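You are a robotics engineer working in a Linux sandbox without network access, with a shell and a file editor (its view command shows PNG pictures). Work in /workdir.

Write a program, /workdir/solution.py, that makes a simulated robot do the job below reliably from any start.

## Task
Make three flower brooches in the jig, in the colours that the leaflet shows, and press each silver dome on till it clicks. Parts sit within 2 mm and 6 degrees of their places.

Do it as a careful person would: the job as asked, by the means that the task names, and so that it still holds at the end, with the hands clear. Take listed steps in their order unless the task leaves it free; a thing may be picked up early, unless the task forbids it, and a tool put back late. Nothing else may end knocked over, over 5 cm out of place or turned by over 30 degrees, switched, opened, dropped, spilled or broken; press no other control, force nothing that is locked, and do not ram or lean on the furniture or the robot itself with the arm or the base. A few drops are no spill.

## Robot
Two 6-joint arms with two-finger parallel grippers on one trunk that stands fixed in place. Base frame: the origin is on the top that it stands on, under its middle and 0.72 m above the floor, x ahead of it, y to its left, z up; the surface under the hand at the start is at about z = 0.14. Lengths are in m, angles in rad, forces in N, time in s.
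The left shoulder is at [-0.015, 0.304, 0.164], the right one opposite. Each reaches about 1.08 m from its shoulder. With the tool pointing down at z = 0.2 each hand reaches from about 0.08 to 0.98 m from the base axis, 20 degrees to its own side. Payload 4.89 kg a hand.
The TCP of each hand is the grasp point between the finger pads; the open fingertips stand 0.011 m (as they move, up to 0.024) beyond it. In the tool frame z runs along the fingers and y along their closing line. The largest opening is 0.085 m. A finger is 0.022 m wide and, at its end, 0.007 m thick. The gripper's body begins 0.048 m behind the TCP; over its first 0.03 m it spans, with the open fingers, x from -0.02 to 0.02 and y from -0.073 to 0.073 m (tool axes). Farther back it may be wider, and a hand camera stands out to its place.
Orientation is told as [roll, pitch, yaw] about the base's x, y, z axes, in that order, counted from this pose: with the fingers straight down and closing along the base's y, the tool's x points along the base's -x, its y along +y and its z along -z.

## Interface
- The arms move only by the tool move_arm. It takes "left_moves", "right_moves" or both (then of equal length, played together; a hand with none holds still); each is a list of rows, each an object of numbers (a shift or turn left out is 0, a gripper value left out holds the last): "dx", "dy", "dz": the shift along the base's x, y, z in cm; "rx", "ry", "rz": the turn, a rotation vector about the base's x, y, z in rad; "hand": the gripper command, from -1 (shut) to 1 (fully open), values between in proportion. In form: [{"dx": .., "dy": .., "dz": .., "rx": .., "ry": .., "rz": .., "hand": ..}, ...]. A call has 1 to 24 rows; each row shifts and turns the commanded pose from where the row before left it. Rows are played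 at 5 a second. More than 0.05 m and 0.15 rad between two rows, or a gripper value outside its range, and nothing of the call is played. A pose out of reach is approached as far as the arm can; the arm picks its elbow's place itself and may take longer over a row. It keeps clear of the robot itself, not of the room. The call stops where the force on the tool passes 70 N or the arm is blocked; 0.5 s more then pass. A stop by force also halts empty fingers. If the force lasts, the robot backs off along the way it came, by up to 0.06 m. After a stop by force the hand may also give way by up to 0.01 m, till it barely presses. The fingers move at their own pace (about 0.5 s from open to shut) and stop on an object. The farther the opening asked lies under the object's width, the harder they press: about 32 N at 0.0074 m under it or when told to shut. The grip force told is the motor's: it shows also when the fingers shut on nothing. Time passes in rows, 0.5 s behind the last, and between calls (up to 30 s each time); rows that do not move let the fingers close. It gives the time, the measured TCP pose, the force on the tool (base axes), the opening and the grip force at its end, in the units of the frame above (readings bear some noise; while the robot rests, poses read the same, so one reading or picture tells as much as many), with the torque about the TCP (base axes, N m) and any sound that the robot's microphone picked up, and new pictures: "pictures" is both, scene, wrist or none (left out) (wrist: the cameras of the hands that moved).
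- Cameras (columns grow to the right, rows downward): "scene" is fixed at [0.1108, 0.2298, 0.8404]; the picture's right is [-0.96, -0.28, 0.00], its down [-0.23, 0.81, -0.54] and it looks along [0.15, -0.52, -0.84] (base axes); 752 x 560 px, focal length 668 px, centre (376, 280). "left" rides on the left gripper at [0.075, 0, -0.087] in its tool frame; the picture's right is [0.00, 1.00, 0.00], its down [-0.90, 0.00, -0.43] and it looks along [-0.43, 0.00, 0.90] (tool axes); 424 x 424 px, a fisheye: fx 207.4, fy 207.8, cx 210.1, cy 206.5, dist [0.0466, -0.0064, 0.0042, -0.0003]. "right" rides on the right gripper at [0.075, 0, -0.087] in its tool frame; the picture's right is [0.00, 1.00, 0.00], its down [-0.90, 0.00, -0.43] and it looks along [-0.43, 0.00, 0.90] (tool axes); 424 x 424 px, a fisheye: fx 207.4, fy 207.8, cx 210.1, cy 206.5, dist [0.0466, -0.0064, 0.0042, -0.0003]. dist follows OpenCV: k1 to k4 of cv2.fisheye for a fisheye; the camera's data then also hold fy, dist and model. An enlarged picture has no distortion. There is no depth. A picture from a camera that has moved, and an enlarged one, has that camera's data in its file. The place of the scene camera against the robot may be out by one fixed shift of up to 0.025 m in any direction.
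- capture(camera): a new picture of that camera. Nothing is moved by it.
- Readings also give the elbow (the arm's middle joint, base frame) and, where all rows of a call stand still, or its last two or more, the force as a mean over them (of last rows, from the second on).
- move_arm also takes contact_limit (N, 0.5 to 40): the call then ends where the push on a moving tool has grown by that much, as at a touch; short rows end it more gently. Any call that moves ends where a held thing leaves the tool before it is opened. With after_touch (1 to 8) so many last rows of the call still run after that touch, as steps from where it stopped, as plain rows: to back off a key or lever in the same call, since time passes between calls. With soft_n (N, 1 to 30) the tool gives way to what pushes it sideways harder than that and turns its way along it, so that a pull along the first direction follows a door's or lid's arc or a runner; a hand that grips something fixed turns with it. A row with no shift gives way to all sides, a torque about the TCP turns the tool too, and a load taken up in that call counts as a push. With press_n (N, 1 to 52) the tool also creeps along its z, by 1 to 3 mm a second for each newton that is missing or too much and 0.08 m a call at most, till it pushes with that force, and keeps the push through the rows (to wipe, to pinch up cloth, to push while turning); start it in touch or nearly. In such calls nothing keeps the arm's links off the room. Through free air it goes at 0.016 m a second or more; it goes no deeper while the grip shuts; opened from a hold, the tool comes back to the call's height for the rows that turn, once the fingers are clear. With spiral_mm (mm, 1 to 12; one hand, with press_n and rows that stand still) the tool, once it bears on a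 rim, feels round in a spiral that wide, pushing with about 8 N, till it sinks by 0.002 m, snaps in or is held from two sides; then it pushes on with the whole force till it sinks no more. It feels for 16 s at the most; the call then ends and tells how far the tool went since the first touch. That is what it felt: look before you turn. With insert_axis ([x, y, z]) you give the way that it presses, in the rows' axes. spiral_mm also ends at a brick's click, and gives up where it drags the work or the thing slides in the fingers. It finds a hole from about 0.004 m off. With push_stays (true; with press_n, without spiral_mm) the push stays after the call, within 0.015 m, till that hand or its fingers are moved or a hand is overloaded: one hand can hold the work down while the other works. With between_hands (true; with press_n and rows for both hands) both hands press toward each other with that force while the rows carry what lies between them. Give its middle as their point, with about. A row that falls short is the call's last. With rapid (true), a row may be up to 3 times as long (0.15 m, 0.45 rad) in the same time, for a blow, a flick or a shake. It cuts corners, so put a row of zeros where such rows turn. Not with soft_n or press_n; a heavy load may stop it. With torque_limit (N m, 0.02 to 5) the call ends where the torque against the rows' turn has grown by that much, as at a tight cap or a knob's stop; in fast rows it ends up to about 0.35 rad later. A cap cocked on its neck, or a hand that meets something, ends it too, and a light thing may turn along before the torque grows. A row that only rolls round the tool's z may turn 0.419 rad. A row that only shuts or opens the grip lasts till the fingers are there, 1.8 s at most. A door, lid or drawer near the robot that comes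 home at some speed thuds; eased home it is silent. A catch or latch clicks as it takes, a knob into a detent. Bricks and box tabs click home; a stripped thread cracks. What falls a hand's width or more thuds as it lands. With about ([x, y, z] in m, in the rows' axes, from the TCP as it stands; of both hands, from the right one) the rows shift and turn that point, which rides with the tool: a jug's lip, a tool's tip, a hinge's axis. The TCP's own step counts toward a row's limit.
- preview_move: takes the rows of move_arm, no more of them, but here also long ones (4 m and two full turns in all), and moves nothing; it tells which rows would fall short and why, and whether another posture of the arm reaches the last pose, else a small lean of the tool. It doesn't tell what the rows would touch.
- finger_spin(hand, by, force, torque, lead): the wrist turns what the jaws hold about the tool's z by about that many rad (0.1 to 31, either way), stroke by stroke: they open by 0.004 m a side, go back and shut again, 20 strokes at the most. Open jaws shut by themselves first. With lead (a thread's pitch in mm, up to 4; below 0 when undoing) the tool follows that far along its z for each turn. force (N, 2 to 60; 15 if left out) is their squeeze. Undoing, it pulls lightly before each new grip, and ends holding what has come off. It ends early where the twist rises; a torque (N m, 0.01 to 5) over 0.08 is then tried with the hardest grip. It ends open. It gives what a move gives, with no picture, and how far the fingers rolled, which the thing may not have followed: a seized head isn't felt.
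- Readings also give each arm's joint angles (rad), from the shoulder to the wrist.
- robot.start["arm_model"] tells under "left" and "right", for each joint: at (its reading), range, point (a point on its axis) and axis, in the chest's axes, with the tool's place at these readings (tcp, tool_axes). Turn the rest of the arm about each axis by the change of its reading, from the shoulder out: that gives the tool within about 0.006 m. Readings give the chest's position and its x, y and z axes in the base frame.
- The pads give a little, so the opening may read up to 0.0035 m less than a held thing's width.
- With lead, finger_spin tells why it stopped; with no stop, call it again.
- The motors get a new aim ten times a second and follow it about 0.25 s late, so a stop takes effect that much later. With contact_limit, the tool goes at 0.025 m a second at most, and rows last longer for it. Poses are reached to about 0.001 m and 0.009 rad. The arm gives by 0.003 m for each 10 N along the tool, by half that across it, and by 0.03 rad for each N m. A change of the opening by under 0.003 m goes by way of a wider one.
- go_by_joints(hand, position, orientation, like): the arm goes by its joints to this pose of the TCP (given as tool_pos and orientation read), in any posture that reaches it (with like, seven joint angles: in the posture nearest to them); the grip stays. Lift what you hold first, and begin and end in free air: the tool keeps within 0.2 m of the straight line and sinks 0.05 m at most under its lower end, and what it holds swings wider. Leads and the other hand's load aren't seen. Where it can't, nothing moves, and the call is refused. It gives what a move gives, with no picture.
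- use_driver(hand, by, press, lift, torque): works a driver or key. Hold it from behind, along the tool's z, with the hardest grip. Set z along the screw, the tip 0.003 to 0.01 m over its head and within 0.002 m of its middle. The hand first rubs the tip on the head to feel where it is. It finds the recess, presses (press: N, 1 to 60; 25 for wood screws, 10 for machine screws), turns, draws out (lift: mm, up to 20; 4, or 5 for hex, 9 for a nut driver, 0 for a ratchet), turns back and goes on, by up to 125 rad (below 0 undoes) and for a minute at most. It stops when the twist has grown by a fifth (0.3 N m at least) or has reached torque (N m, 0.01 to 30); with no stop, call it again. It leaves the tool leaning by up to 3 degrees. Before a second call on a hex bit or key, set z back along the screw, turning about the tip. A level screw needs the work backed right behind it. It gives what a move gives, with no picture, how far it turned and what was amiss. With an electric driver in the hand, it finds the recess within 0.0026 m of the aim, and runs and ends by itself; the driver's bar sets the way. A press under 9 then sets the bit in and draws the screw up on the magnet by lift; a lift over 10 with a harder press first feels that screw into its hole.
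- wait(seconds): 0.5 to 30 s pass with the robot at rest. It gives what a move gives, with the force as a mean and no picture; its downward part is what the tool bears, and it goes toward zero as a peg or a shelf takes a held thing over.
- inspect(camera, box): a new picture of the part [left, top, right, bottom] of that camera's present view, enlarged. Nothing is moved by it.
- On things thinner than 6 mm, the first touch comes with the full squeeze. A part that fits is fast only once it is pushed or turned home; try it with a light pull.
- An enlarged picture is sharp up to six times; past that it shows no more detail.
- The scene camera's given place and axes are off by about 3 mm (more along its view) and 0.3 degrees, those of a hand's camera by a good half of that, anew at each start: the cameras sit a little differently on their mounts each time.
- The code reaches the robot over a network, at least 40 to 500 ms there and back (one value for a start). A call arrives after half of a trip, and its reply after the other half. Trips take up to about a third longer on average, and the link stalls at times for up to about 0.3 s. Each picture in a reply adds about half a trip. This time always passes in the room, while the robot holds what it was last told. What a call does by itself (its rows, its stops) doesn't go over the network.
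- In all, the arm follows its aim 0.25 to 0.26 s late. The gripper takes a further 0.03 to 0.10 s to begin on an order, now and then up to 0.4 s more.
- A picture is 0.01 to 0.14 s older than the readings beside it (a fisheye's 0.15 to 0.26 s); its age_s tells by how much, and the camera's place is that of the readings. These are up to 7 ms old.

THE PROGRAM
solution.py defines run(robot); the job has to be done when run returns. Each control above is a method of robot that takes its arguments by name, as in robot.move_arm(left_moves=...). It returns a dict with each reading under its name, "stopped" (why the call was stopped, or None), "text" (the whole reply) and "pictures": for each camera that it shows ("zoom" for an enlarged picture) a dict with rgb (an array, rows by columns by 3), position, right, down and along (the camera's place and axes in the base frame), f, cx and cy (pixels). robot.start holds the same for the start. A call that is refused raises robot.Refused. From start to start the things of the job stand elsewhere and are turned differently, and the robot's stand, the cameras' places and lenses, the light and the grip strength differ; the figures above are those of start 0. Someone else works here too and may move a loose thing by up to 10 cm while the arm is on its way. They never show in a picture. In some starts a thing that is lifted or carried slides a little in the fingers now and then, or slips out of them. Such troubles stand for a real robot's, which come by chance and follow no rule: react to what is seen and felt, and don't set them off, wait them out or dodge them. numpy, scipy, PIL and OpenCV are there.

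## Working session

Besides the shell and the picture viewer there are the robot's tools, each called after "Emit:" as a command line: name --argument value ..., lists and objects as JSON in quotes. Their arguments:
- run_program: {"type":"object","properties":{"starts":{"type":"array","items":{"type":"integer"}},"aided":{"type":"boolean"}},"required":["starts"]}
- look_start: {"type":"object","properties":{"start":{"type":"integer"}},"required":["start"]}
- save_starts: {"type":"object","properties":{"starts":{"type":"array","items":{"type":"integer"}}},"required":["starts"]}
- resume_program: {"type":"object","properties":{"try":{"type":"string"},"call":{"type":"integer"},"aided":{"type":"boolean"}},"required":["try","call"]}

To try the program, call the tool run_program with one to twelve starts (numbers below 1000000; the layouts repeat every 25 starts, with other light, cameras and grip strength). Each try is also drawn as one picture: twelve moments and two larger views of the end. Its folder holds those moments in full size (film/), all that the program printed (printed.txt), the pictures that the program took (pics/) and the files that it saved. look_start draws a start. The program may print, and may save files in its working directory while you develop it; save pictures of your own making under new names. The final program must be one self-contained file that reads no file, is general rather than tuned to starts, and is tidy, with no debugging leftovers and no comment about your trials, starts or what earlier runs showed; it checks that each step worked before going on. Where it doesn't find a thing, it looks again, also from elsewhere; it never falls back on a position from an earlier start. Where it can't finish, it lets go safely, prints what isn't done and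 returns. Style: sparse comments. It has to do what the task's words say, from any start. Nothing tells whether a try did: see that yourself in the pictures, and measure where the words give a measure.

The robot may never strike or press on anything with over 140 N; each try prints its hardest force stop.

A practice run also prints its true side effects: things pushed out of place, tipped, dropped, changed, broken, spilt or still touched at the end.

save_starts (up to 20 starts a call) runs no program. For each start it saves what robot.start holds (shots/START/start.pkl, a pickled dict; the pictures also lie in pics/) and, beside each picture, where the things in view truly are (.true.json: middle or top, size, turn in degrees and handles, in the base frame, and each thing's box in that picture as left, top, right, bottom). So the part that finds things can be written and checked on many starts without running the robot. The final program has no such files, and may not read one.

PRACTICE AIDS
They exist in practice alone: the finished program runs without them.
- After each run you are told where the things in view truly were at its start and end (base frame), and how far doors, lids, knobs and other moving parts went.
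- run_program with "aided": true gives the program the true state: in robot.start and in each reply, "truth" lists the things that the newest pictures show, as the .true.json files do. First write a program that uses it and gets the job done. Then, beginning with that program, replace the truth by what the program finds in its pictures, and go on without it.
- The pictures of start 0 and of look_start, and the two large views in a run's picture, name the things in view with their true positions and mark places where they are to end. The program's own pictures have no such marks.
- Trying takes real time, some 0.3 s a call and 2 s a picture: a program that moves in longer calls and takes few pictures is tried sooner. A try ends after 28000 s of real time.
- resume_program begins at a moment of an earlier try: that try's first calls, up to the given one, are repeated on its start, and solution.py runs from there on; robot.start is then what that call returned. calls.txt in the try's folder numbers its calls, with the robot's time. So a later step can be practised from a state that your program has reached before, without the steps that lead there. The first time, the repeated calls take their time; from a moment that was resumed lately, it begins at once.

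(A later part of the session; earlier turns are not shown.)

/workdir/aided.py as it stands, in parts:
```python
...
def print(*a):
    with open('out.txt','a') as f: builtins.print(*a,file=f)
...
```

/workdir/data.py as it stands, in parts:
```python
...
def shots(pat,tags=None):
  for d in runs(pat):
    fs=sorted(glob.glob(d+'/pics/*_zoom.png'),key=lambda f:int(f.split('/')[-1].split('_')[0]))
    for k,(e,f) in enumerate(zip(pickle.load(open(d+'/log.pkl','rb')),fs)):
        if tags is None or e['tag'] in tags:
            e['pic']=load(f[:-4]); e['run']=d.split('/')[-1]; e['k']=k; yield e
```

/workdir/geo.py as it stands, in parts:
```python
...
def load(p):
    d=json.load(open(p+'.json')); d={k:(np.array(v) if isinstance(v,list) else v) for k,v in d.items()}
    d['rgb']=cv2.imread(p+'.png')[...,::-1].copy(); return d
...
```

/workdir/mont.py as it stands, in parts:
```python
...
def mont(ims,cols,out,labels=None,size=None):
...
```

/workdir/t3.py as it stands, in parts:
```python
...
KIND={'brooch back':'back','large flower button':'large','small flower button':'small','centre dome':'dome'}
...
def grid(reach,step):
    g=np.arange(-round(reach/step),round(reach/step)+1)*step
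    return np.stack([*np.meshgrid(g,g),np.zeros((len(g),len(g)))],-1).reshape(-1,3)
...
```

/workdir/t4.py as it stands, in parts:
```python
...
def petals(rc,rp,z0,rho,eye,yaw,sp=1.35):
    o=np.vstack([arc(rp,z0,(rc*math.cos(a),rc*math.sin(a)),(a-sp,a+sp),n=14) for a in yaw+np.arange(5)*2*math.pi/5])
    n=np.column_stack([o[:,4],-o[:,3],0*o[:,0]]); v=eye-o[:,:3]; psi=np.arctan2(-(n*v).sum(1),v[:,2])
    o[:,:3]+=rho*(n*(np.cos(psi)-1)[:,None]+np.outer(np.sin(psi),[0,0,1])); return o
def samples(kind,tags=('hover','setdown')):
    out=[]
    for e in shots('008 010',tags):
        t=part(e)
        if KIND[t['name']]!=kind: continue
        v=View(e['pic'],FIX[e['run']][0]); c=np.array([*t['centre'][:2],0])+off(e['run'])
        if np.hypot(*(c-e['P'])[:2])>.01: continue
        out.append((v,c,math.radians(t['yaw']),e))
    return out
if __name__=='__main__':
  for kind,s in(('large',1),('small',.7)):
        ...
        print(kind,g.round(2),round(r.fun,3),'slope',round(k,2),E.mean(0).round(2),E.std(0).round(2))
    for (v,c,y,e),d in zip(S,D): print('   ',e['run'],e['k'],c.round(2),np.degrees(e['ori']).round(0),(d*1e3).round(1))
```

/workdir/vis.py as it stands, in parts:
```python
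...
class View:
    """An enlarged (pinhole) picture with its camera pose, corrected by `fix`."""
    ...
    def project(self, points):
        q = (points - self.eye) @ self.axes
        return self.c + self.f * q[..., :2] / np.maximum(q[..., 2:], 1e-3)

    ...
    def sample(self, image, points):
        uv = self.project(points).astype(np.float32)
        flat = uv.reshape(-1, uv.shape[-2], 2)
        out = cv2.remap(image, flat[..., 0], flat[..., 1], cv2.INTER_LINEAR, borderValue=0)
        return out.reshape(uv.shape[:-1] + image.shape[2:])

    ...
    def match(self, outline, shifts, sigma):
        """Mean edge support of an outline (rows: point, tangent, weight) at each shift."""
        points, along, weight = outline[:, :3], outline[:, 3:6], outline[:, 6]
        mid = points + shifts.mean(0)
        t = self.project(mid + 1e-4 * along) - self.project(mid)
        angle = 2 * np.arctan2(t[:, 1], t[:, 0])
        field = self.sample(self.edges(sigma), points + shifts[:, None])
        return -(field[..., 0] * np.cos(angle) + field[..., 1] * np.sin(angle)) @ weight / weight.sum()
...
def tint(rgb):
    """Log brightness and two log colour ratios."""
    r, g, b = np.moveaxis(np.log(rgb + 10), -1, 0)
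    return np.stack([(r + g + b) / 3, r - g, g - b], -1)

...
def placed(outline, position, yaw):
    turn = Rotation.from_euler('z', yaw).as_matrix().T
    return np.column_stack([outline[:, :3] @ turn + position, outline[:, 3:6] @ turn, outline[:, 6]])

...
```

```bash
cd /workdir && python - <<'E'
import re
s=open('t4.py').read()
s=s.replace("        out.append((v,c,","        y=math.radians(t['yaw']); c=c-{'large':.00115,'small':.0008}.get(kind,0)*np.array([math.cos(y),math.sin(y),0])\n        out.append((v,c,")
s=s.replace("    for (v,c,y,e),d in zip(S,D): print","    if 0: print")
open('t4.py','w').write(s)
E
python t4.py; cat > t5.py <<'E'
from t4 import *
def rings(R,b):
    o=[]
    for r,z,sp in R: o.append(arc(r*1e-3,z*1e-3,span=(b-sp,b+sp) if sp>0 else (b+math.pi+sp,b+math.pi-sp),n=max(8,int(r**.5*abs(sp)*4))))
    return np.vstack(o)
P=math.pi
for kind,R in(('back',[[12,7.8,P],[1.65,30.8,P],[3,29.2,P],[3,10,1.3],[12,.8,1.3]]),('dome',[[7.9,9.2,P],[3.6,12,P],[4.4,11,P],[6.1,11,1.8],[6.7,9.6,1.8],[8.8,0,1.3],[8.9,7.2,1.8]])):
    S=samples(kind); R=np.array(R); D=[0]*len(S); B=[math.atan2(*(v.eye-c)[1::-1]) for v,c,y,e in S]
    for it in range(5):
        for i,(v,c,y,e) in enumerate(S):
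            G=grid(.002,.0001); sc=v.match(placed(rings(R,B[i]),c,0),G,1); D[i]=G[sc.argmax()]
        U=np.array([(v.eye-c)[:2]/(v.eye-c)[2] for v,c,y,e in S]); E=np.array(D)[:,:2]*1e3; sup=[]
        for j in range(len(R)):
            def cost(p): return -np.mean([v.match(placed(rings([[*p,R[j,2]]],b),c+d,0),np.zeros((1,3)),1)[0] for (v,c,y,e),d,b in zip(S,D,B)])
            r=minimize(cost,R[j,:2],method='Nelder-Mead',options=dict(xatol=.02,fatol=1e-3,initial_simplex=R[j,:2]+[[0,0],[.1,0],[0,.2]])); R[j,:2]=r.x; sup.append(-r.fun)
        k=(U*E).sum()/(U*U).sum(); R[:,1]-=k
        print(kind,'slope',round(k,2),E.mean(0).round(2),E.std(0).round(2))
    print(np.column_stack([R,sup]).round(2))
E
python t5.py
```

```text
large [15.37 10.26  5.95  2.12] -0.776 slope -0.95 [0.15 0.5 ] [0.59 0.51]
large [15.25 10.3   5.26  3.78] -0.796 slope 0.69 [-0.26  0.07] [0.58 0.54]
large [15.3  10.35  5.13  3.88] -0.799 slope 0.13 [-0.12  0.21] [0.56 0.51]
large [15.25 10.37  5.09  5.14] -0.806 slope 0.04 [-0.11  0.22] [0.55 0.5 ]
large [15.25 10.35  4.82  6.01] -0.812 slope 0.27 [-0.16  0.17] [0.55 0.5 ]
small [10.62  7.21  4.85  4.02] -0.83 slope 0.15 [0.08 0.22] [0.52 0.31]
small [10.61  7.22  4.56  4.87] -0.836 slope 0.29 [0.04 0.21] [0.5  0.31]
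small [10.65  7.21  4.45  5.21] -0.837 slope 0.11 [0.07 0.2 ] [0.49 0.3 ]
small [10.65  7.22  4.41  5.4 ] -0.837 slope 0.03 [0.09 0.2 ] [0.49 0.28]
small [10.65  7.22  4.4   5.53] -0.837 slope 0.02 [0.09 0.2 ] [0.49 0.28]
back slope -1.19 [0.19 0.49] [0.54 0.53]
back slope 0.07 [-0.12  0.33] [0.5  0.54]
back slope 0.02 [-0.11  0.35] [0.51 0.53]
back slope 0.02 [-0.11  0.35] [0.51 0.53]
back slope -0.01 [-0.1   0.34] [0.51 0.53]
[[11.95  8.88  3.14  0.74]
 [ 1.54 31.86  3.14  0.53]
 [ 2.99 30.04  3.14  0.57]
 [ 3.06 11.38  1.3   0.57]
 [11.89  2.34  1.3   0.6 ]]
dome slope -1.24 [0.32 0.18] [0.48 0.45]
dome slope 0.03 [0.04 0.04] [0.44 0.43]
dome slope 0.03 [0.04 0.04] [0.42 0.43]
dome slope 0.03 [0.04 0.04] [0.42 0.43]
dome slope 0.01 [0.04 0.05] [0.42 0.43]
[[ 7.82 10.44  3.14  0.79]
 [ 3.52 13.13  3.14  0.64]
 [ 4.4  12.23  3.14  0.64]
 [ 5.88 11.6   1.8   0.63]
 [ 6.58 10.64  1.8   0.64]
 [ 8.81  0.91  1.3   0.58]
 [ 8.81  8.31  1.8   0.53]]
```

```bash
cd /workdir && cat > t6.py <<'E'
from t4 import *
import time
RES=.001
def plan_view(v,centre,half,z,res=RES):
    g=np.arange(-half,half,res); pts=np.stack([*np.meshgrid(centre[0]+g,centre[1]+g,indexing='ij'),np.full((len(g),len(g)),z)],-1)
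    uv=v.project(pts); inside=((uv>1)&(uv<np.array(v.rgb.shape[1::-1])-2)).all(-1)
    return pts,v.sample(v.rgb,pts),inside
def field(rgb,sigma):
    im=tint(cv2.GaussianBlur(rgb,(0,0),sigma))*np.float32([1,CH,CH])
    gx,gy=(cv2.Sobel(im,-1,i,1-i)*(sigma/8) for i in(1,0))
    a,b=(gx*gx-gy*gy).sum(2),2*(gx*gy).sum(2); g=np.sqrt((gx*gx+gy*gy).sum(2))+1e-6
    return np.dstack([a,b])/(g*(cv2.GaussianBlur(g,(0,0),2.5*sigma)+G0+.5*g))[...,None]
def dense(F,o):
    K=np.zeros((55,55,2),np.float32); ij=np.round(o[:,:2]/RES).astype(int)+27; a=2*np.arctan2(o[:,3],o[:,4])
    np.add.at(K,(ij[:,0],ij[:,1]),-np.column_stack([np.cos(a),np.sin(a)])/len(o))
    return sum(cv2.filter2D(F[...,i],-1,K[...,i],borderType=cv2.BORDER_CONSTANT) for i in(0,1))
T={'back':[arc(.012,0,n=90)],'dome':[arc(.008,0,n=60)]}
for k,g in(('large',[15.25,10.35,4.6,0]),('small',[10.65,7.2,4.4,0])): T[k]=[petals(*np.array(g)*1e-3,np.array([0,0,1]),y) for y in np.arange(9)*2*math.pi/45]
if __name__=='__main__':
  ims=[];R=[];FP=[]
  for e in shots('008 010',['survey']):
    v=View(e['pic']); pts,im,ins=plan_view(v,e['P'],.2,.007); F=field(im,1.2)*cv2.erode(ins.astype(np.uint8),np.ones((7,7)))[...,None]
    S={k:np.max([dense(F,o) for o in T[k]],0) for k in T}; A=np.max(list(S.values()),0)
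    pk=np.argwhere((A==cv2.dilate(A,np.ones((25,25))))&(A>.35)); tr=[t for t in e['truth'] if t['name'] in KIND]
    out=np.clip(im[...,::-1]*110/np.median(im[ins]),0,255).astype(np.uint8).copy()
    for i,j in pk:
        k=max(S,key=lambda k:S[k][i,j]); near=[t for t in tr if np.hypot(*(pts[i,j,:2]-t['centre'][:2]))<.008]
        cv2.putText(out,'%s%d'%(k[0],100*A[i,j]),(j+8,i),0,.4,(0,255,0) if near else (0,0,255),1); cv2.circle(out,(j,i),2,(255,0,0),-1)
        if not near: FP.append(A[i,j])
    for t in tr:
        i,j=np.round((t['centre'][:2]-pts[0,0,:2])/RES).astype(int)
        if 15<i<385 and 15<j<385 and ins[i-15:i+15,j-15:j+15].all(): R.append((KIND[t['name']],*[S[k][i-5:i+6,j-5:j+6].max() for k in T],e['run'],e['k']))
    ims.append(out)
  for n,k in enumerate(T):
    r=sorted([x for x in R if x[0]==k],key=lambda x:x[1+n]); print(k,len(r),[(np.round(x[1:5],2).tolist(),x[5][9:],x[6]) for x in r[:5]],np.median([x[1+n] for x in r]))
  print(np.histogram(FP,np.arange(.35,.9,.05))[0])
  mont(ims[6:18]+ims[-12:],6,'v/a.png',size=330)
E
time python t6.py
```

```text
back 39 [([0.5299999713897705, 0.3499999940395355, 0.20999999344348907, 0.3400000035762787], '16', 0), ([0.550000011920929, 0.41999998688697815, 0.23000000417232513, 0.4300000071525574], '16', 5), ([0.6299999952316284, 0.5099999904632568, 0.1599999964237213, 0.3199999928474426], '9', 5), ([0.6299999952316284, 0.38999998569488525, 0.17000000178813934, 0.3700000047683716], '16', 5), ([0.6399999856948853, 0.4099999964237213, 0.15000000596046448, 0.3100000023841858], '9', 2)] 0.7853874
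dome 31 [([0.5099999904632568, 0.550000011920929, 0.11999999731779099, 0.27000001072883606], '9', 4), ([0.5299999713897705, 0.6100000143051147, 0.10999999940395355, 0.25], '9', 4), ([0.5400000214576721, 0.6399999856948853, 0.14000000059604645, 0.20000000298023224], '16', 5), ([0.5699999928474426, 0.6700000166893005, 0.10999999940395355, 0.18000000715255737], '9', 5), ([0.5199999809265137, 0.6800000071525574, 0.18000000715255737, 0.23000000417232513], '18', 0)] 0.77074146
large 34 [([0.3700000047683716, 0.3700000047683716, 0.5699999928474426, 0.30000001192092896], '4', 5), ([0.5199999809265137, 0.5400000214576721, 0.6499999761581421, 0.46000000834465027], '18', 5), ([0.5799999833106995, 0.5099999904632568, 0.6499999761581421, 0.3700000047683716], '24', 1), ([0.3199999928474426, 0.3400000035762787, 0.6800000071525574, 0.27000001072883606], '16', 3), ([0.49000000953674316, 0.4099999964237213, 0.7099999785423279, 0.38999998569488525], '17', 5)] 0.7932633
small 24 [([0.3700000047683716, 0.44999998807907104, 0.20999999344348907, 0.5699999928474426], '4', 1), ([0.4300000071525574, 0.38999998569488525, 0.23999999463558197, 0.6299999952316284], '13', 0), ([0.38999998569488525, 0.3700000047683716, 0.2199999988079071, 0.6800000071525574], '16', 5), ([0.3700000047683716, 0.3199999928474426, 0.23000000417232513, 0.699999988079071], '4', 1), ([0.3700000047683716, 0.27000001072883606, 0.27000001072883606, 0.699999988079071], '24', 1)] 0.7846822
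[150  88  61  29  25  17   7  21  19  17]
real	0m15.942s
user	0m15.588s
sys	0m0.273s
```

View /workdir/v/a.png

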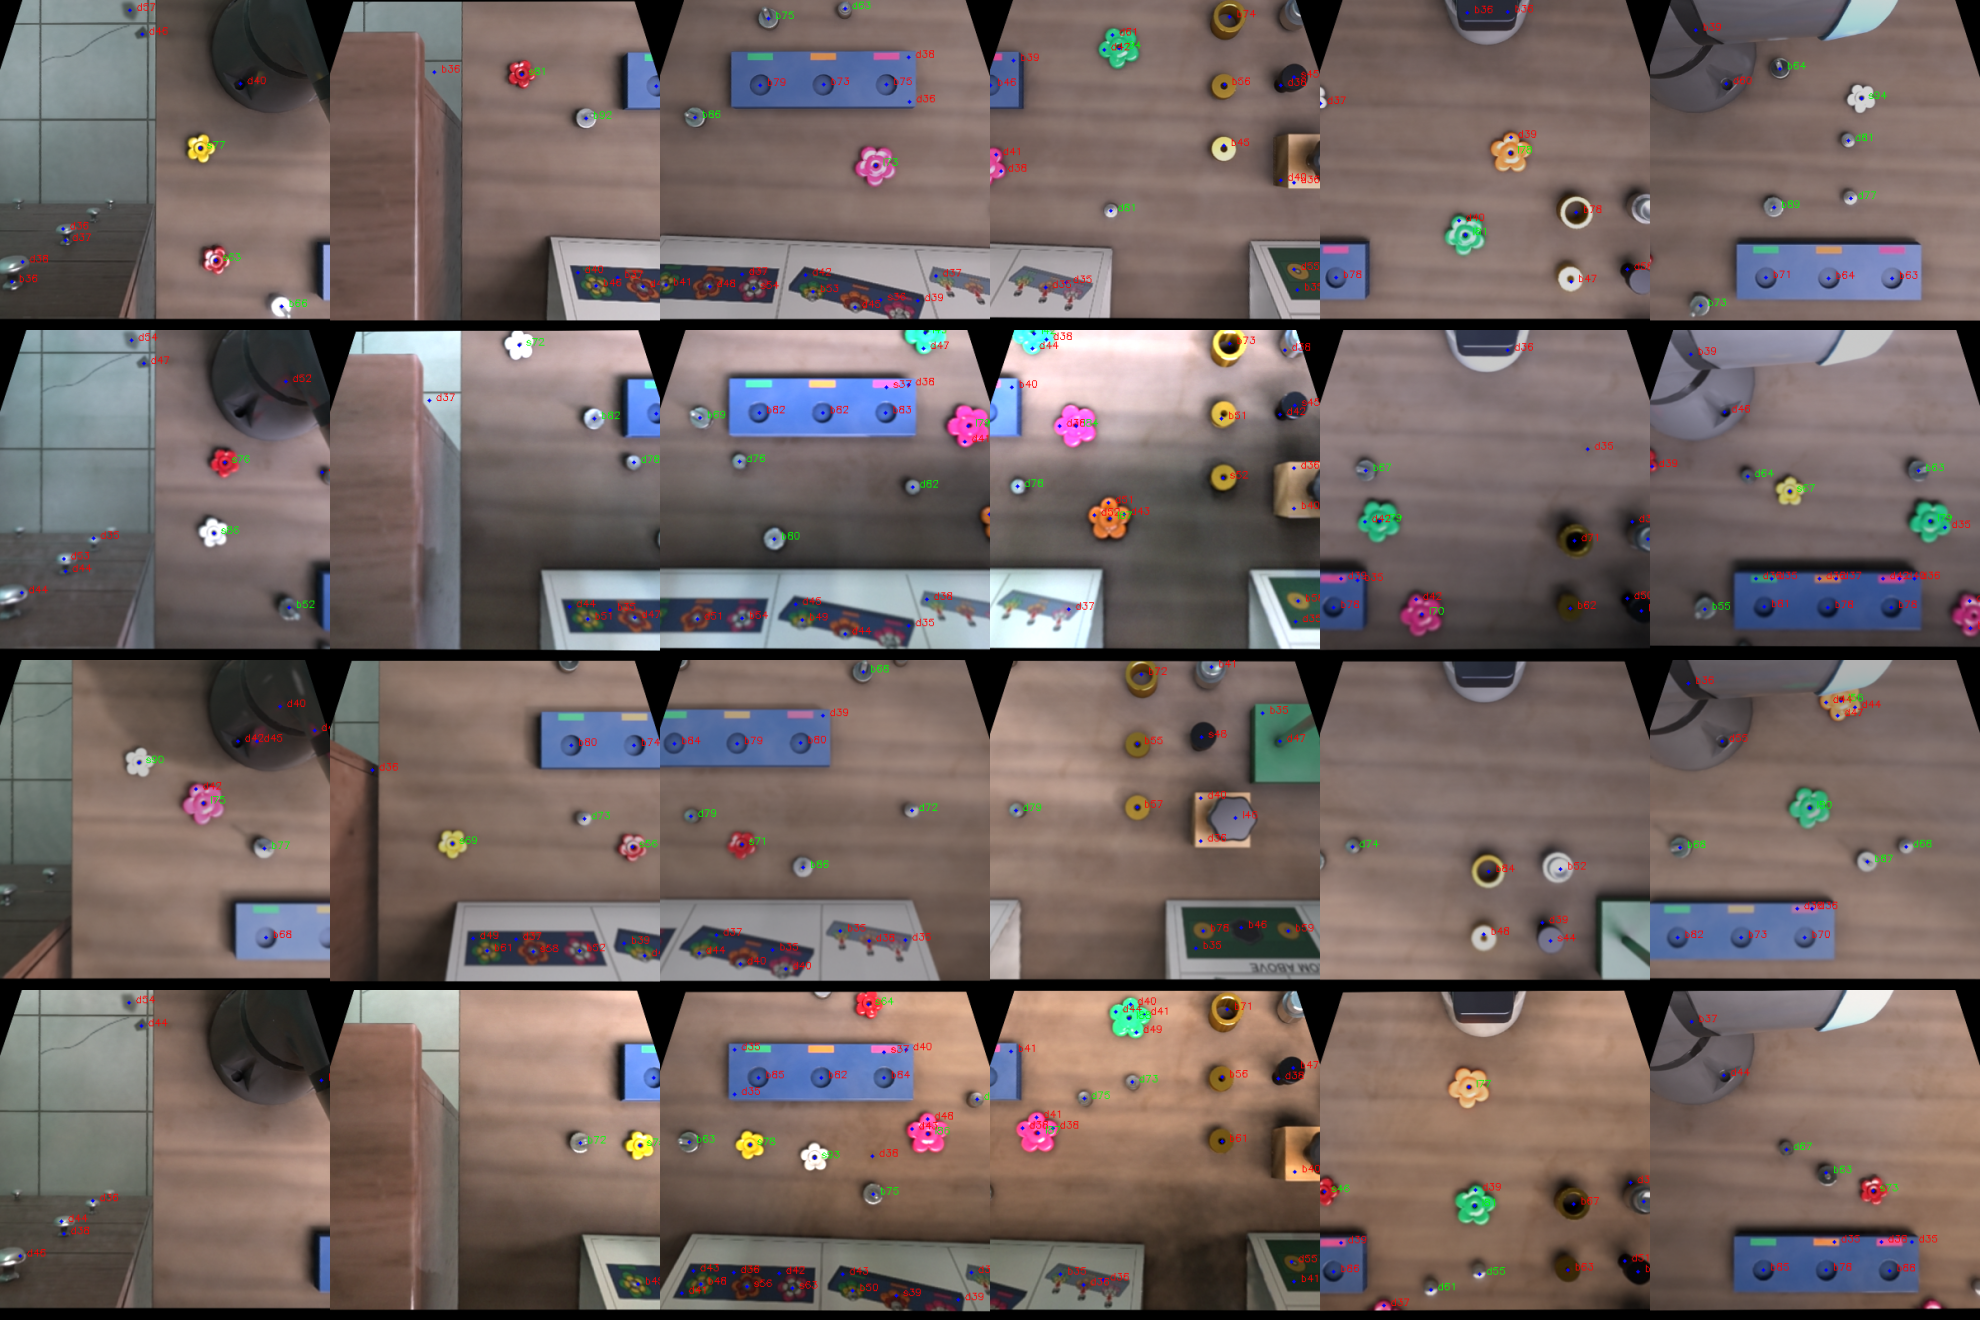

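```bash
cd /workdir && cat > t7.py <<'E'
from t6 import *
import itertools
from scipy import ndimage
CELL=.002
GRID=np.stack([*np.meshgrid(np.arange(-.1,.75,CELL),np.arange(-.85,.35,CELL),indexing='ij')],-1); GRID=np.dstack([GRID,0*GRID[...,0]])
def smooth(v,thr=.022):
    t=tint(cv2.GaussianBlur(v.rgb,(0,0),1.3)); t3=v.sample(np.dstack([t,np.ones(t.shape[:2],np.float32)]),GRID)
    t=t3[...,:3]*np.float32([1,CH,CH]); g=np.sqrt(sum((cv2.Sobel(t,-1,i,1-i)**2).sum(2) for i in(0,1)))/8
    lab,n=ndimage.label(ndimage.binary_erosion((g<thr*2)&(t3[...,3]>.99),iterations=2))
    return lab,t3[...,:3]
if __name__=='__main__':
  ims=[]
  for run,es in itertools.groupby(shots('008 010',['survey']),lambda e:e['run']):
    es=list(es); V=[View(e['pic']) for e in es]; J=FIX[run][1]
    L=[smooth(v) for v in V]
    d=np.hypot(*np.maximum(np.abs(GRID[...,:2]-J[:2])-[.033,.11],0).transpose(2,0,1)); seed=(d>.012)&(d<.04); table=np.zeros_like(seed)
    for it in range(3):
        for lab,t in L:
            n=np.bincount(lab[(seed|table)],minlength=lab.max()+1); n[0]=0
            table|=(n>400)[lab]
    table=ndimage.binary_dilation(table,iterations=2)
    im=np.zeros((*table.shape,3),np.float32);best=np.full(table.shape,9.)
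    for v,e in zip(V,es):
        s=v.sample(v.rgb,GRID); dd=np.hypot(*(GRID-e['P'])[...,:2].transpose(2,0,1))+9*(s.min(-1)<1); m=dd<best; im[m]=s[m]; best[m]=dd[m]
    im=im[...,::-1].copy(); im[table]=im[table]*.6+[0,80,0]; ims.append(im.clip(0,255).astype(np.uint8))
  mont(ims,3,'v/a.png')
E
time python t7.py
```

```text
real	0m3.565s
user	0m3.490s
sys	0m0.288s
```

View /workdir/v/a.png

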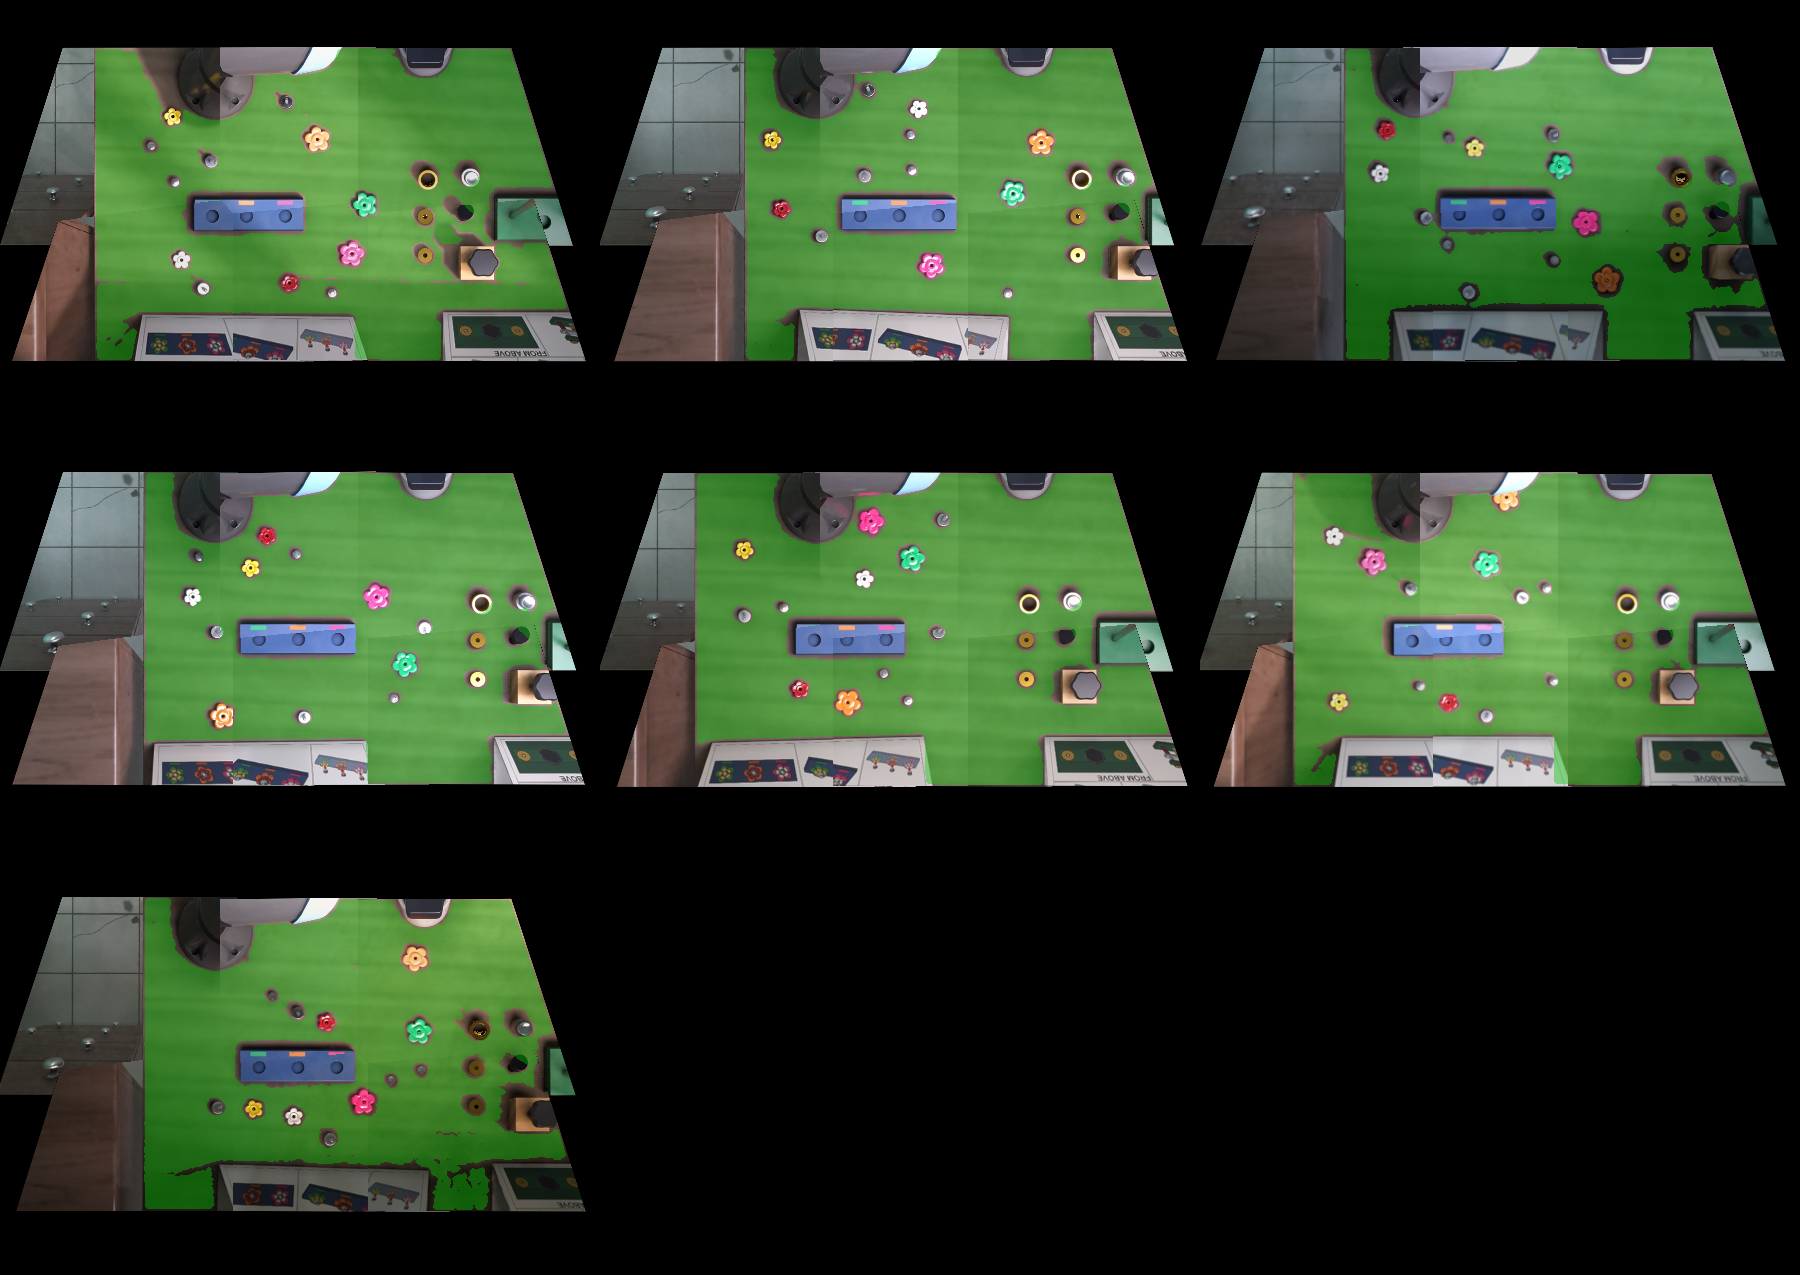

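```bash
cd /workdir && grep -n "!" runs/008_start17/out.txt | cut -c1-330 | awk '{k=$0; gsub(/[0-9.-]+/,"",k); if(!(k in s)){s[k]=1; print}}' | head -20; grep -n -B3 -A12 LOST runs/008_start17/out.txt | cut -c1-260; head -20 runs/008_start17/calls.txt | cut -c1-200; python - <<'E'
import pickle
s=pickle.load(open('/workdir/shots/3/start.pkl','rb'))
print(s.keys()); print({k:v for k,v in s['pictures']['right'].items() if k!='rgb'})
import numpy as np
for i in range(25):
    s=pickle.load(open(f'/workdir/shots/{i}/start.pkl','rb')); print(i,s['left_tool_pos'],s['left_orientation'],s['right_tool_pos'],s['right_orientation'],s['chest position'])
E
```

```text
1 3.5 s move_arm
2 4.7 s move_arm
3 7.9 s move_arm
4 8.3 s inspect
5 10.9 s move_arm
6 11.5 s inspect
7 14.1 s move_arm
8 14.6 s inspect
9 17.9 s move_arm
10 18.4 s inspect
11 21.4 s move_arm
12 21.9 s inspect
13 24.5 s move_arm
14 24.9 s inspect
15 27.5 s move_arm
16 27.9 s inspect
17 28.5 s inspect
18 30.8 s move_arm
19 31.3 s inspect
20 34.7 s move_arm
dict_keys(['stopped', 'text', 't', 'left_tool_pos', 'left_orientation', 'left_ft_force', 'left_ft_torque', 'left_grip_width', 'left_finger_force', 'left_joint angles', 'left_elbow', 'right_tool_pos', 'right_orientation', 'right_ft_force', 'right_ft_torque', 'right_grip_width', 'right_finger_force', 'right_joint angles', 'right_elbow', 'chest position', 'chest axes', 'pictures', 'arm_model'])
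{'position': array([ 0.2252, -0.7723,  0.3691]), 'right': array([6.0e-04, 1.0e+00, 2.5e-03]), 'down': array([ 0.9041, -0.0016,  0.4272]), 'along': array([ 0.4272,  0.002 , -0.9041]), 'f': 207.4, 'cx': 210.1, 'cy': 206.5, 'fy': 207.8, 'dist': array([ 0.0466, -0.0064,  0.0042, -0.0003]), 'model': 'fisheye', 'age_s': 0.179}
0 [0.4747, -0.0084, 0.2539] [0.0, 0.0, -0.002] [0.3131, -0.7862, 0.2763] [0.0, 0.0, 0.0] [0.0001, 0.0, 0.1641]
1 [0.4743, -0.0225, 0.2952] [0.0, 0.0, -0.002] [0.3859, -0.5114, 0.2841] [-0.002, 0.0, 0.0] [-0.0001, -0.0, 0.164]
2 [0.47, -0.0679, 0.2731] [0.0, 0.0, 0.0] [0.2895, -0.7663, 0.3274] [0.0, 0.0, 0.0] [0.0, 0.0, 0.164]
3 [0.466, -0.0897, 0.2694] [0.0, 0.0, 0.0] [0.2989, -0.7725, 0.2816] [0.002, 0.002, 0.0] [0.0001, -0.0, 0.164]
4 [0.5583, -0.0578, 0.3065] [0.0, 0.0, 0.0] [0.3492, -0.9039, 0.3092] [0.0, 0.0, 0.0] [-0.0, 0.0, 0.1641]
5 [0.5604, 0.0234, 0.3362] [0.0, 0.0, 0.0] [0.5377, -0.4473, 0.3328] [0.0, 0.0, 0.0] [-0.0, 0.0001, 0.164]
6 [0.4724, -0.0462, 0.3009] [0.0, 0.0, 0.0] [0.3083, -0.7809, 0.2656] [0.0, 0.0, 0.0] [0.0001, -0.0, 0.164]
7 [0.3883, -0.0063, 0.3437] [0.0, 0.0, 0.0] [0.4365, -0.6342, 0.2925] [0.0, -0.002, 0.0] [0.0, 0.0001, 0.1641]
8 [0.3839, -0.0593, 0.2986] [0.0, 0.0, 0.0] [0.2833, -0.7619, 0.3208] [0.0, 0.0, 0.0] [-0.0, 0.0001, 0.164]
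9 [0.4745, -0.0187, 0.2483] [0.0, 0.0, 0.0] [0.38, -0.5289, 0.2656] [0.0, 0.0, 0.0] [0.0002, -0.0001, 0.1639]
10 [0.4684, -0.0775, 0.2455] [0.0, 0.0, 0.0] [0.4208, -0.575, 0.2651] [0.0, 0.0, 0.0] [-0.0, 0.0, 0.164]
11 [0.4734, -0.0364, 0.2592] [0.0, 0.0, 0.0] [0.2078, -0.9173, 0.2391] [0.0, 0.0, 0.0] [0.0001, -0.0, 0.1641]
12 [0.5609, -0.0063, 0.3158] [0.0, 0.0, 0.0] [0.2817, -0.7613, 0.319] [0.0, 0.0, 0.0] [-0.0001, 0.0002, 0.1639]
13 [0.385, -0.0514, 0.333] [0.0, 0.0, 0.0] [0.3105, -0.7832, 0.3095] [0.0, 0.0, 0.0] [0.0001, -0.0001, 0.1641]
14 [0.3866, -0.0376, 0.3269] [0.0, 0.0, 0.0] [0.381, -0.4988, 0.2748] [-0.002, -0.002, 0.0] [-0.0001, 0.0001, 0.164]
15 [0.4696, -0.0683, 0.2593] [0.0, 0.0, 0.0] [0.3741, -0.4728, 0.2414] [0.0, 0.0, -0.002] [-0.0001, -0.0001, 0.1641]
16 [0.4739, -0.0269, 0.2716] [0.0, 0.0, -0.002] [0.2991, -0.7733, 0.3069] [0.0, 0.0, 0.0] [0.0001, 0.0001, 0.1639]
17 [0.4748, -0.0011, 0.291] [0.0, 0.0, 0.0] [0.2075, -0.9183, 0.2907] [0.0, 0.0, 0.0] [-0.0001, 0.0, 0.164]
18 [0.4733, -0.0367, 0.2692] [0.0, 0.0, 0.0] [0.3105, -0.7725, 0.2466] [0.0, 0.0, 0.0] [-0.0, -0.0001, 0.1641]
19 [0.467, -0.0846, 0.2982] [0.0, 0.0, 0.0] [0.4134, -0.4288, 0.3247] [0.0, 0.0, 0.0] [-0.0, 0.0001, 0.1641]
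20 [0.3839, -0.0579, 0.347] [0.0, 0.0, 0.0] [0.4798, -0.5494, 0.2843] [0.0, -0.002, -0.002] [0.0, 0.0001, 0.164]
21 [0.3867, -0.0383, 0.323] [0.0, 0.0, 0.0] [0.2864, -0.764, 0.2577] [0.0, 0.0, 0.0] [0.0, 0.0001, 0.164]
22 [0.4718, -0.0515, 0.2469] [0.0, 0.0, -0.002] [0.207, -0.9188, 0.3278] [0.0, 0.0, 0.0] [-0.0001, -0.0002, 0.1639]
23 [0.3856, -0.0458, 0.3017] [0.0, 0.0, 0.0] [0.3147, -0.7874, 0.3349] [0.0, 0.0, 0.0] [-0.0, -0.0001, 0.1642]
24 [0.472, -0.0515, 0.2789] [0.0, 0.0, 0.0] [0.2814, -0.7607, 0.2953] [0.0, 0.0, 0.0] [0.0001, -0.0, 0.1641]grep: runs/008_start17/out.txt: No such file or directory
grep: runs/008_start17/out.txt: No such file or directory
```

```bash
cd /workdir && grep -n "!" runs/008_start17/printed.txt | cut -c1-430 | awk '{k=$0; gsub(/[0-9.-]+/,"",k); if(!(k in s)){s[k]=1; print}}' | head -12; grep -n -B5 -A8 LOST runs/008_start17/printed.txt | cut -c1-300; grep -A12 "pick dome" runs/008_start17/printed.txt | head -16 | cut -c1-250; tail -12 runs/008_start17/printed.txt | cut -c1-250
```

```text
96:   ! 260 367.9 ['stopped in row 4 (right hand): the held thing left the tool; the commanded pose is now the measured one']
124:   ! 310 429.5 ['heard: snap']
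93-  grasp [ 0.464 -0.272  0.024] 363 0
94-    settle [[-0.7, 0.5, -4.2], [-0.1, 0.0, 1.2], [-0.1, 0.1, -0.6], [-0.2, 0.0, -0.4]]
95-  gripped 0.0332 26.7 [ 0.4 -0.4  0.4]
96-   ! 260 367.9 ['stopped in row 4 (right hand): the held thing left the tool; the commanded pose is now the measured one']
97-  in hand: off [ -0.9   1.3 -60.3] yaw 129.0 tilt 0 w 0.0242
98:LOST
99-pick small [0.462, -0.271, 0.004] 129.0 0
100-  grasp [ 0.462 -0.271  0.024] 363 0
101-   ! 263 370.2 ['stopped in row 1 (right hand): the held thing left the tool; the commanded pose is now the measured one']
102-    settle [[0.0, -1.2, -6.4], [0.2, 0.0, 1.0], [0.2, -0.2, -0.5]]
103-  gripped 0.0335 27.5 [-0.9 -0.3  0.3]
104-  in hand: off [-0.4  2.   0.1] yaw 129.0 tilt 0 w 0.0335
105-  in hand: off [-0.5  2.  -3.4] yaw 126.0 tilt 1 w 0.0335
106-    settle [[-0.2, -0.1, -0.6]]
pick dome [0.484, -0.188, 0.006] -54.0 0
  grasp [ 0.484  -0.188   0.0256] 29 0
    settle [[-0.2, 1.5, -5.6], [0.4, 0.3, 0.6]]
  gripped 0.0174 26.9 [0.9 0.5 0.2]
  in hand: off [ 0.4 -0.2  0.3] yaw -54.0 tilt 0 w 0.0174
  in hand: off [ 0.6 -0.4  0.6] yaw -82.0 tilt 1 w 0.0174
    settle [[0.3, -0.2, -1.2], [0.6, -0.8, -0.6], [-0.2, 0.1, 0.4]]
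  in hand: off [ 0.2 -0.9 -0.1] yaw -82.0 tilt 1 w 0.0174
  in [-0.6  0.3 37.9] False
   ! 310 429.5 ['heard: snap']
  seat [ 1.  -0.  34.4] False [-2.7  0.6 10.4]
  RESULT dome [ 1.5 -1. ] 0.041 8 0
pick dome [0.19, -0.549, 0.006] -31.0 0
  grasp [ 0.1918 -0.5508  0.0279] -45 30
    settle [[-0.4, 0.8, -5.0], [1.1, -0.1, -0.5], [-0.3, -0.6, 0.1]]
  gripped 0.0179 25.5 [-0.1 -0.9  1.1]
pick dome [0.392, -0.501, 0.006] 4.0 0
  grasp [ 0.392  -0.501   0.0256] -14 0
    settle [[-0.7, 0.1, -4.0], [0.4, 0.2, -0.0]]
  gripped 0.0176 24.4 [0.  0.4 1. ]
  in hand: off [-0.  -0.6  0.3] yaw 4.0 tilt 1 w 0.0176
  in hand: off [-0.5 -0.5 -0.3] yaw 18.0 tilt 0 w 0.0176
    settle [[0.2, 1.1, -1.1], [0.6, 0.0, -0.0], [-0.1, 0.0, 0.1]]
  in hand: off [-0.7  0.   0.6] yaw 18.0 tilt 0 w 0.0176
  in [ 0.   0.2 37.5] False
   ! 400 549.3 ['heard: snap']
  seat [ 0.   0.1 34.4] False [ 0.6 -0.5 10.6]
  RESULT dome [-0.5  0. ] 0.041 -36 0
```

```bash
cd /workdir && cat > t8.py <<'E'
from t4 import *
def panels(v):
    lum=tint(cv2.GaussianBlur(v.rgb,(0,0),1))[...,0]; k=int(v.f*.17)|1
    paper=cv2.morphologyEx(cv2.medianBlur(lum,5),cv2.MORPH_CLOSE,np.ones((k,k)))
    dark=cv2.morphologyEx((paper-lum>.35).astype(np.uint8),cv2.MORPH_OPEN,np.ones((int(v.f/90)|1,)*2))
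    out=[]
    for c in cv2.findContours(dark,cv2.RETR_LIST,cv2.CHAIN_APPROX_NONE)[0]:
        hull=cv2.convexHull(c); q=cv2.approxPolyDP(hull,.025*cv2.arcLength(hull,True),True)[:,0].astype(np.float32)
        if len(q)!=4 or cv2.contourArea(c)<.8*cv2.contourArea(hull): continue
        s=np.linalg.norm(q-np.roll(q,-1,0),axis=1)
        if s[0]<s[1]: q,s=np.roll(q,1,0),np.roll(s,1)
        if s[0]>.15*v.f and 2<(s[0]+s[2])/(s[1]+s[3])<6: out.append(q)
    return out
ims=[]
for e in shots('008 010',['leaf','leaf2']):
    v=View(e['pic']); im=np.clip(v.rgb[...,::-1]*120/np.median(v.rgb),0,255).astype(np.uint8).copy()
    for q in panels(v): cv2.polylines(im,[q.astype(int)],True,(0,0,255),1)
    ims.append(im)
mont(ims[::2]+ims[1::2],5,'v/a.png',size=380)
E
python t8.py
```

```text
(no output)
```

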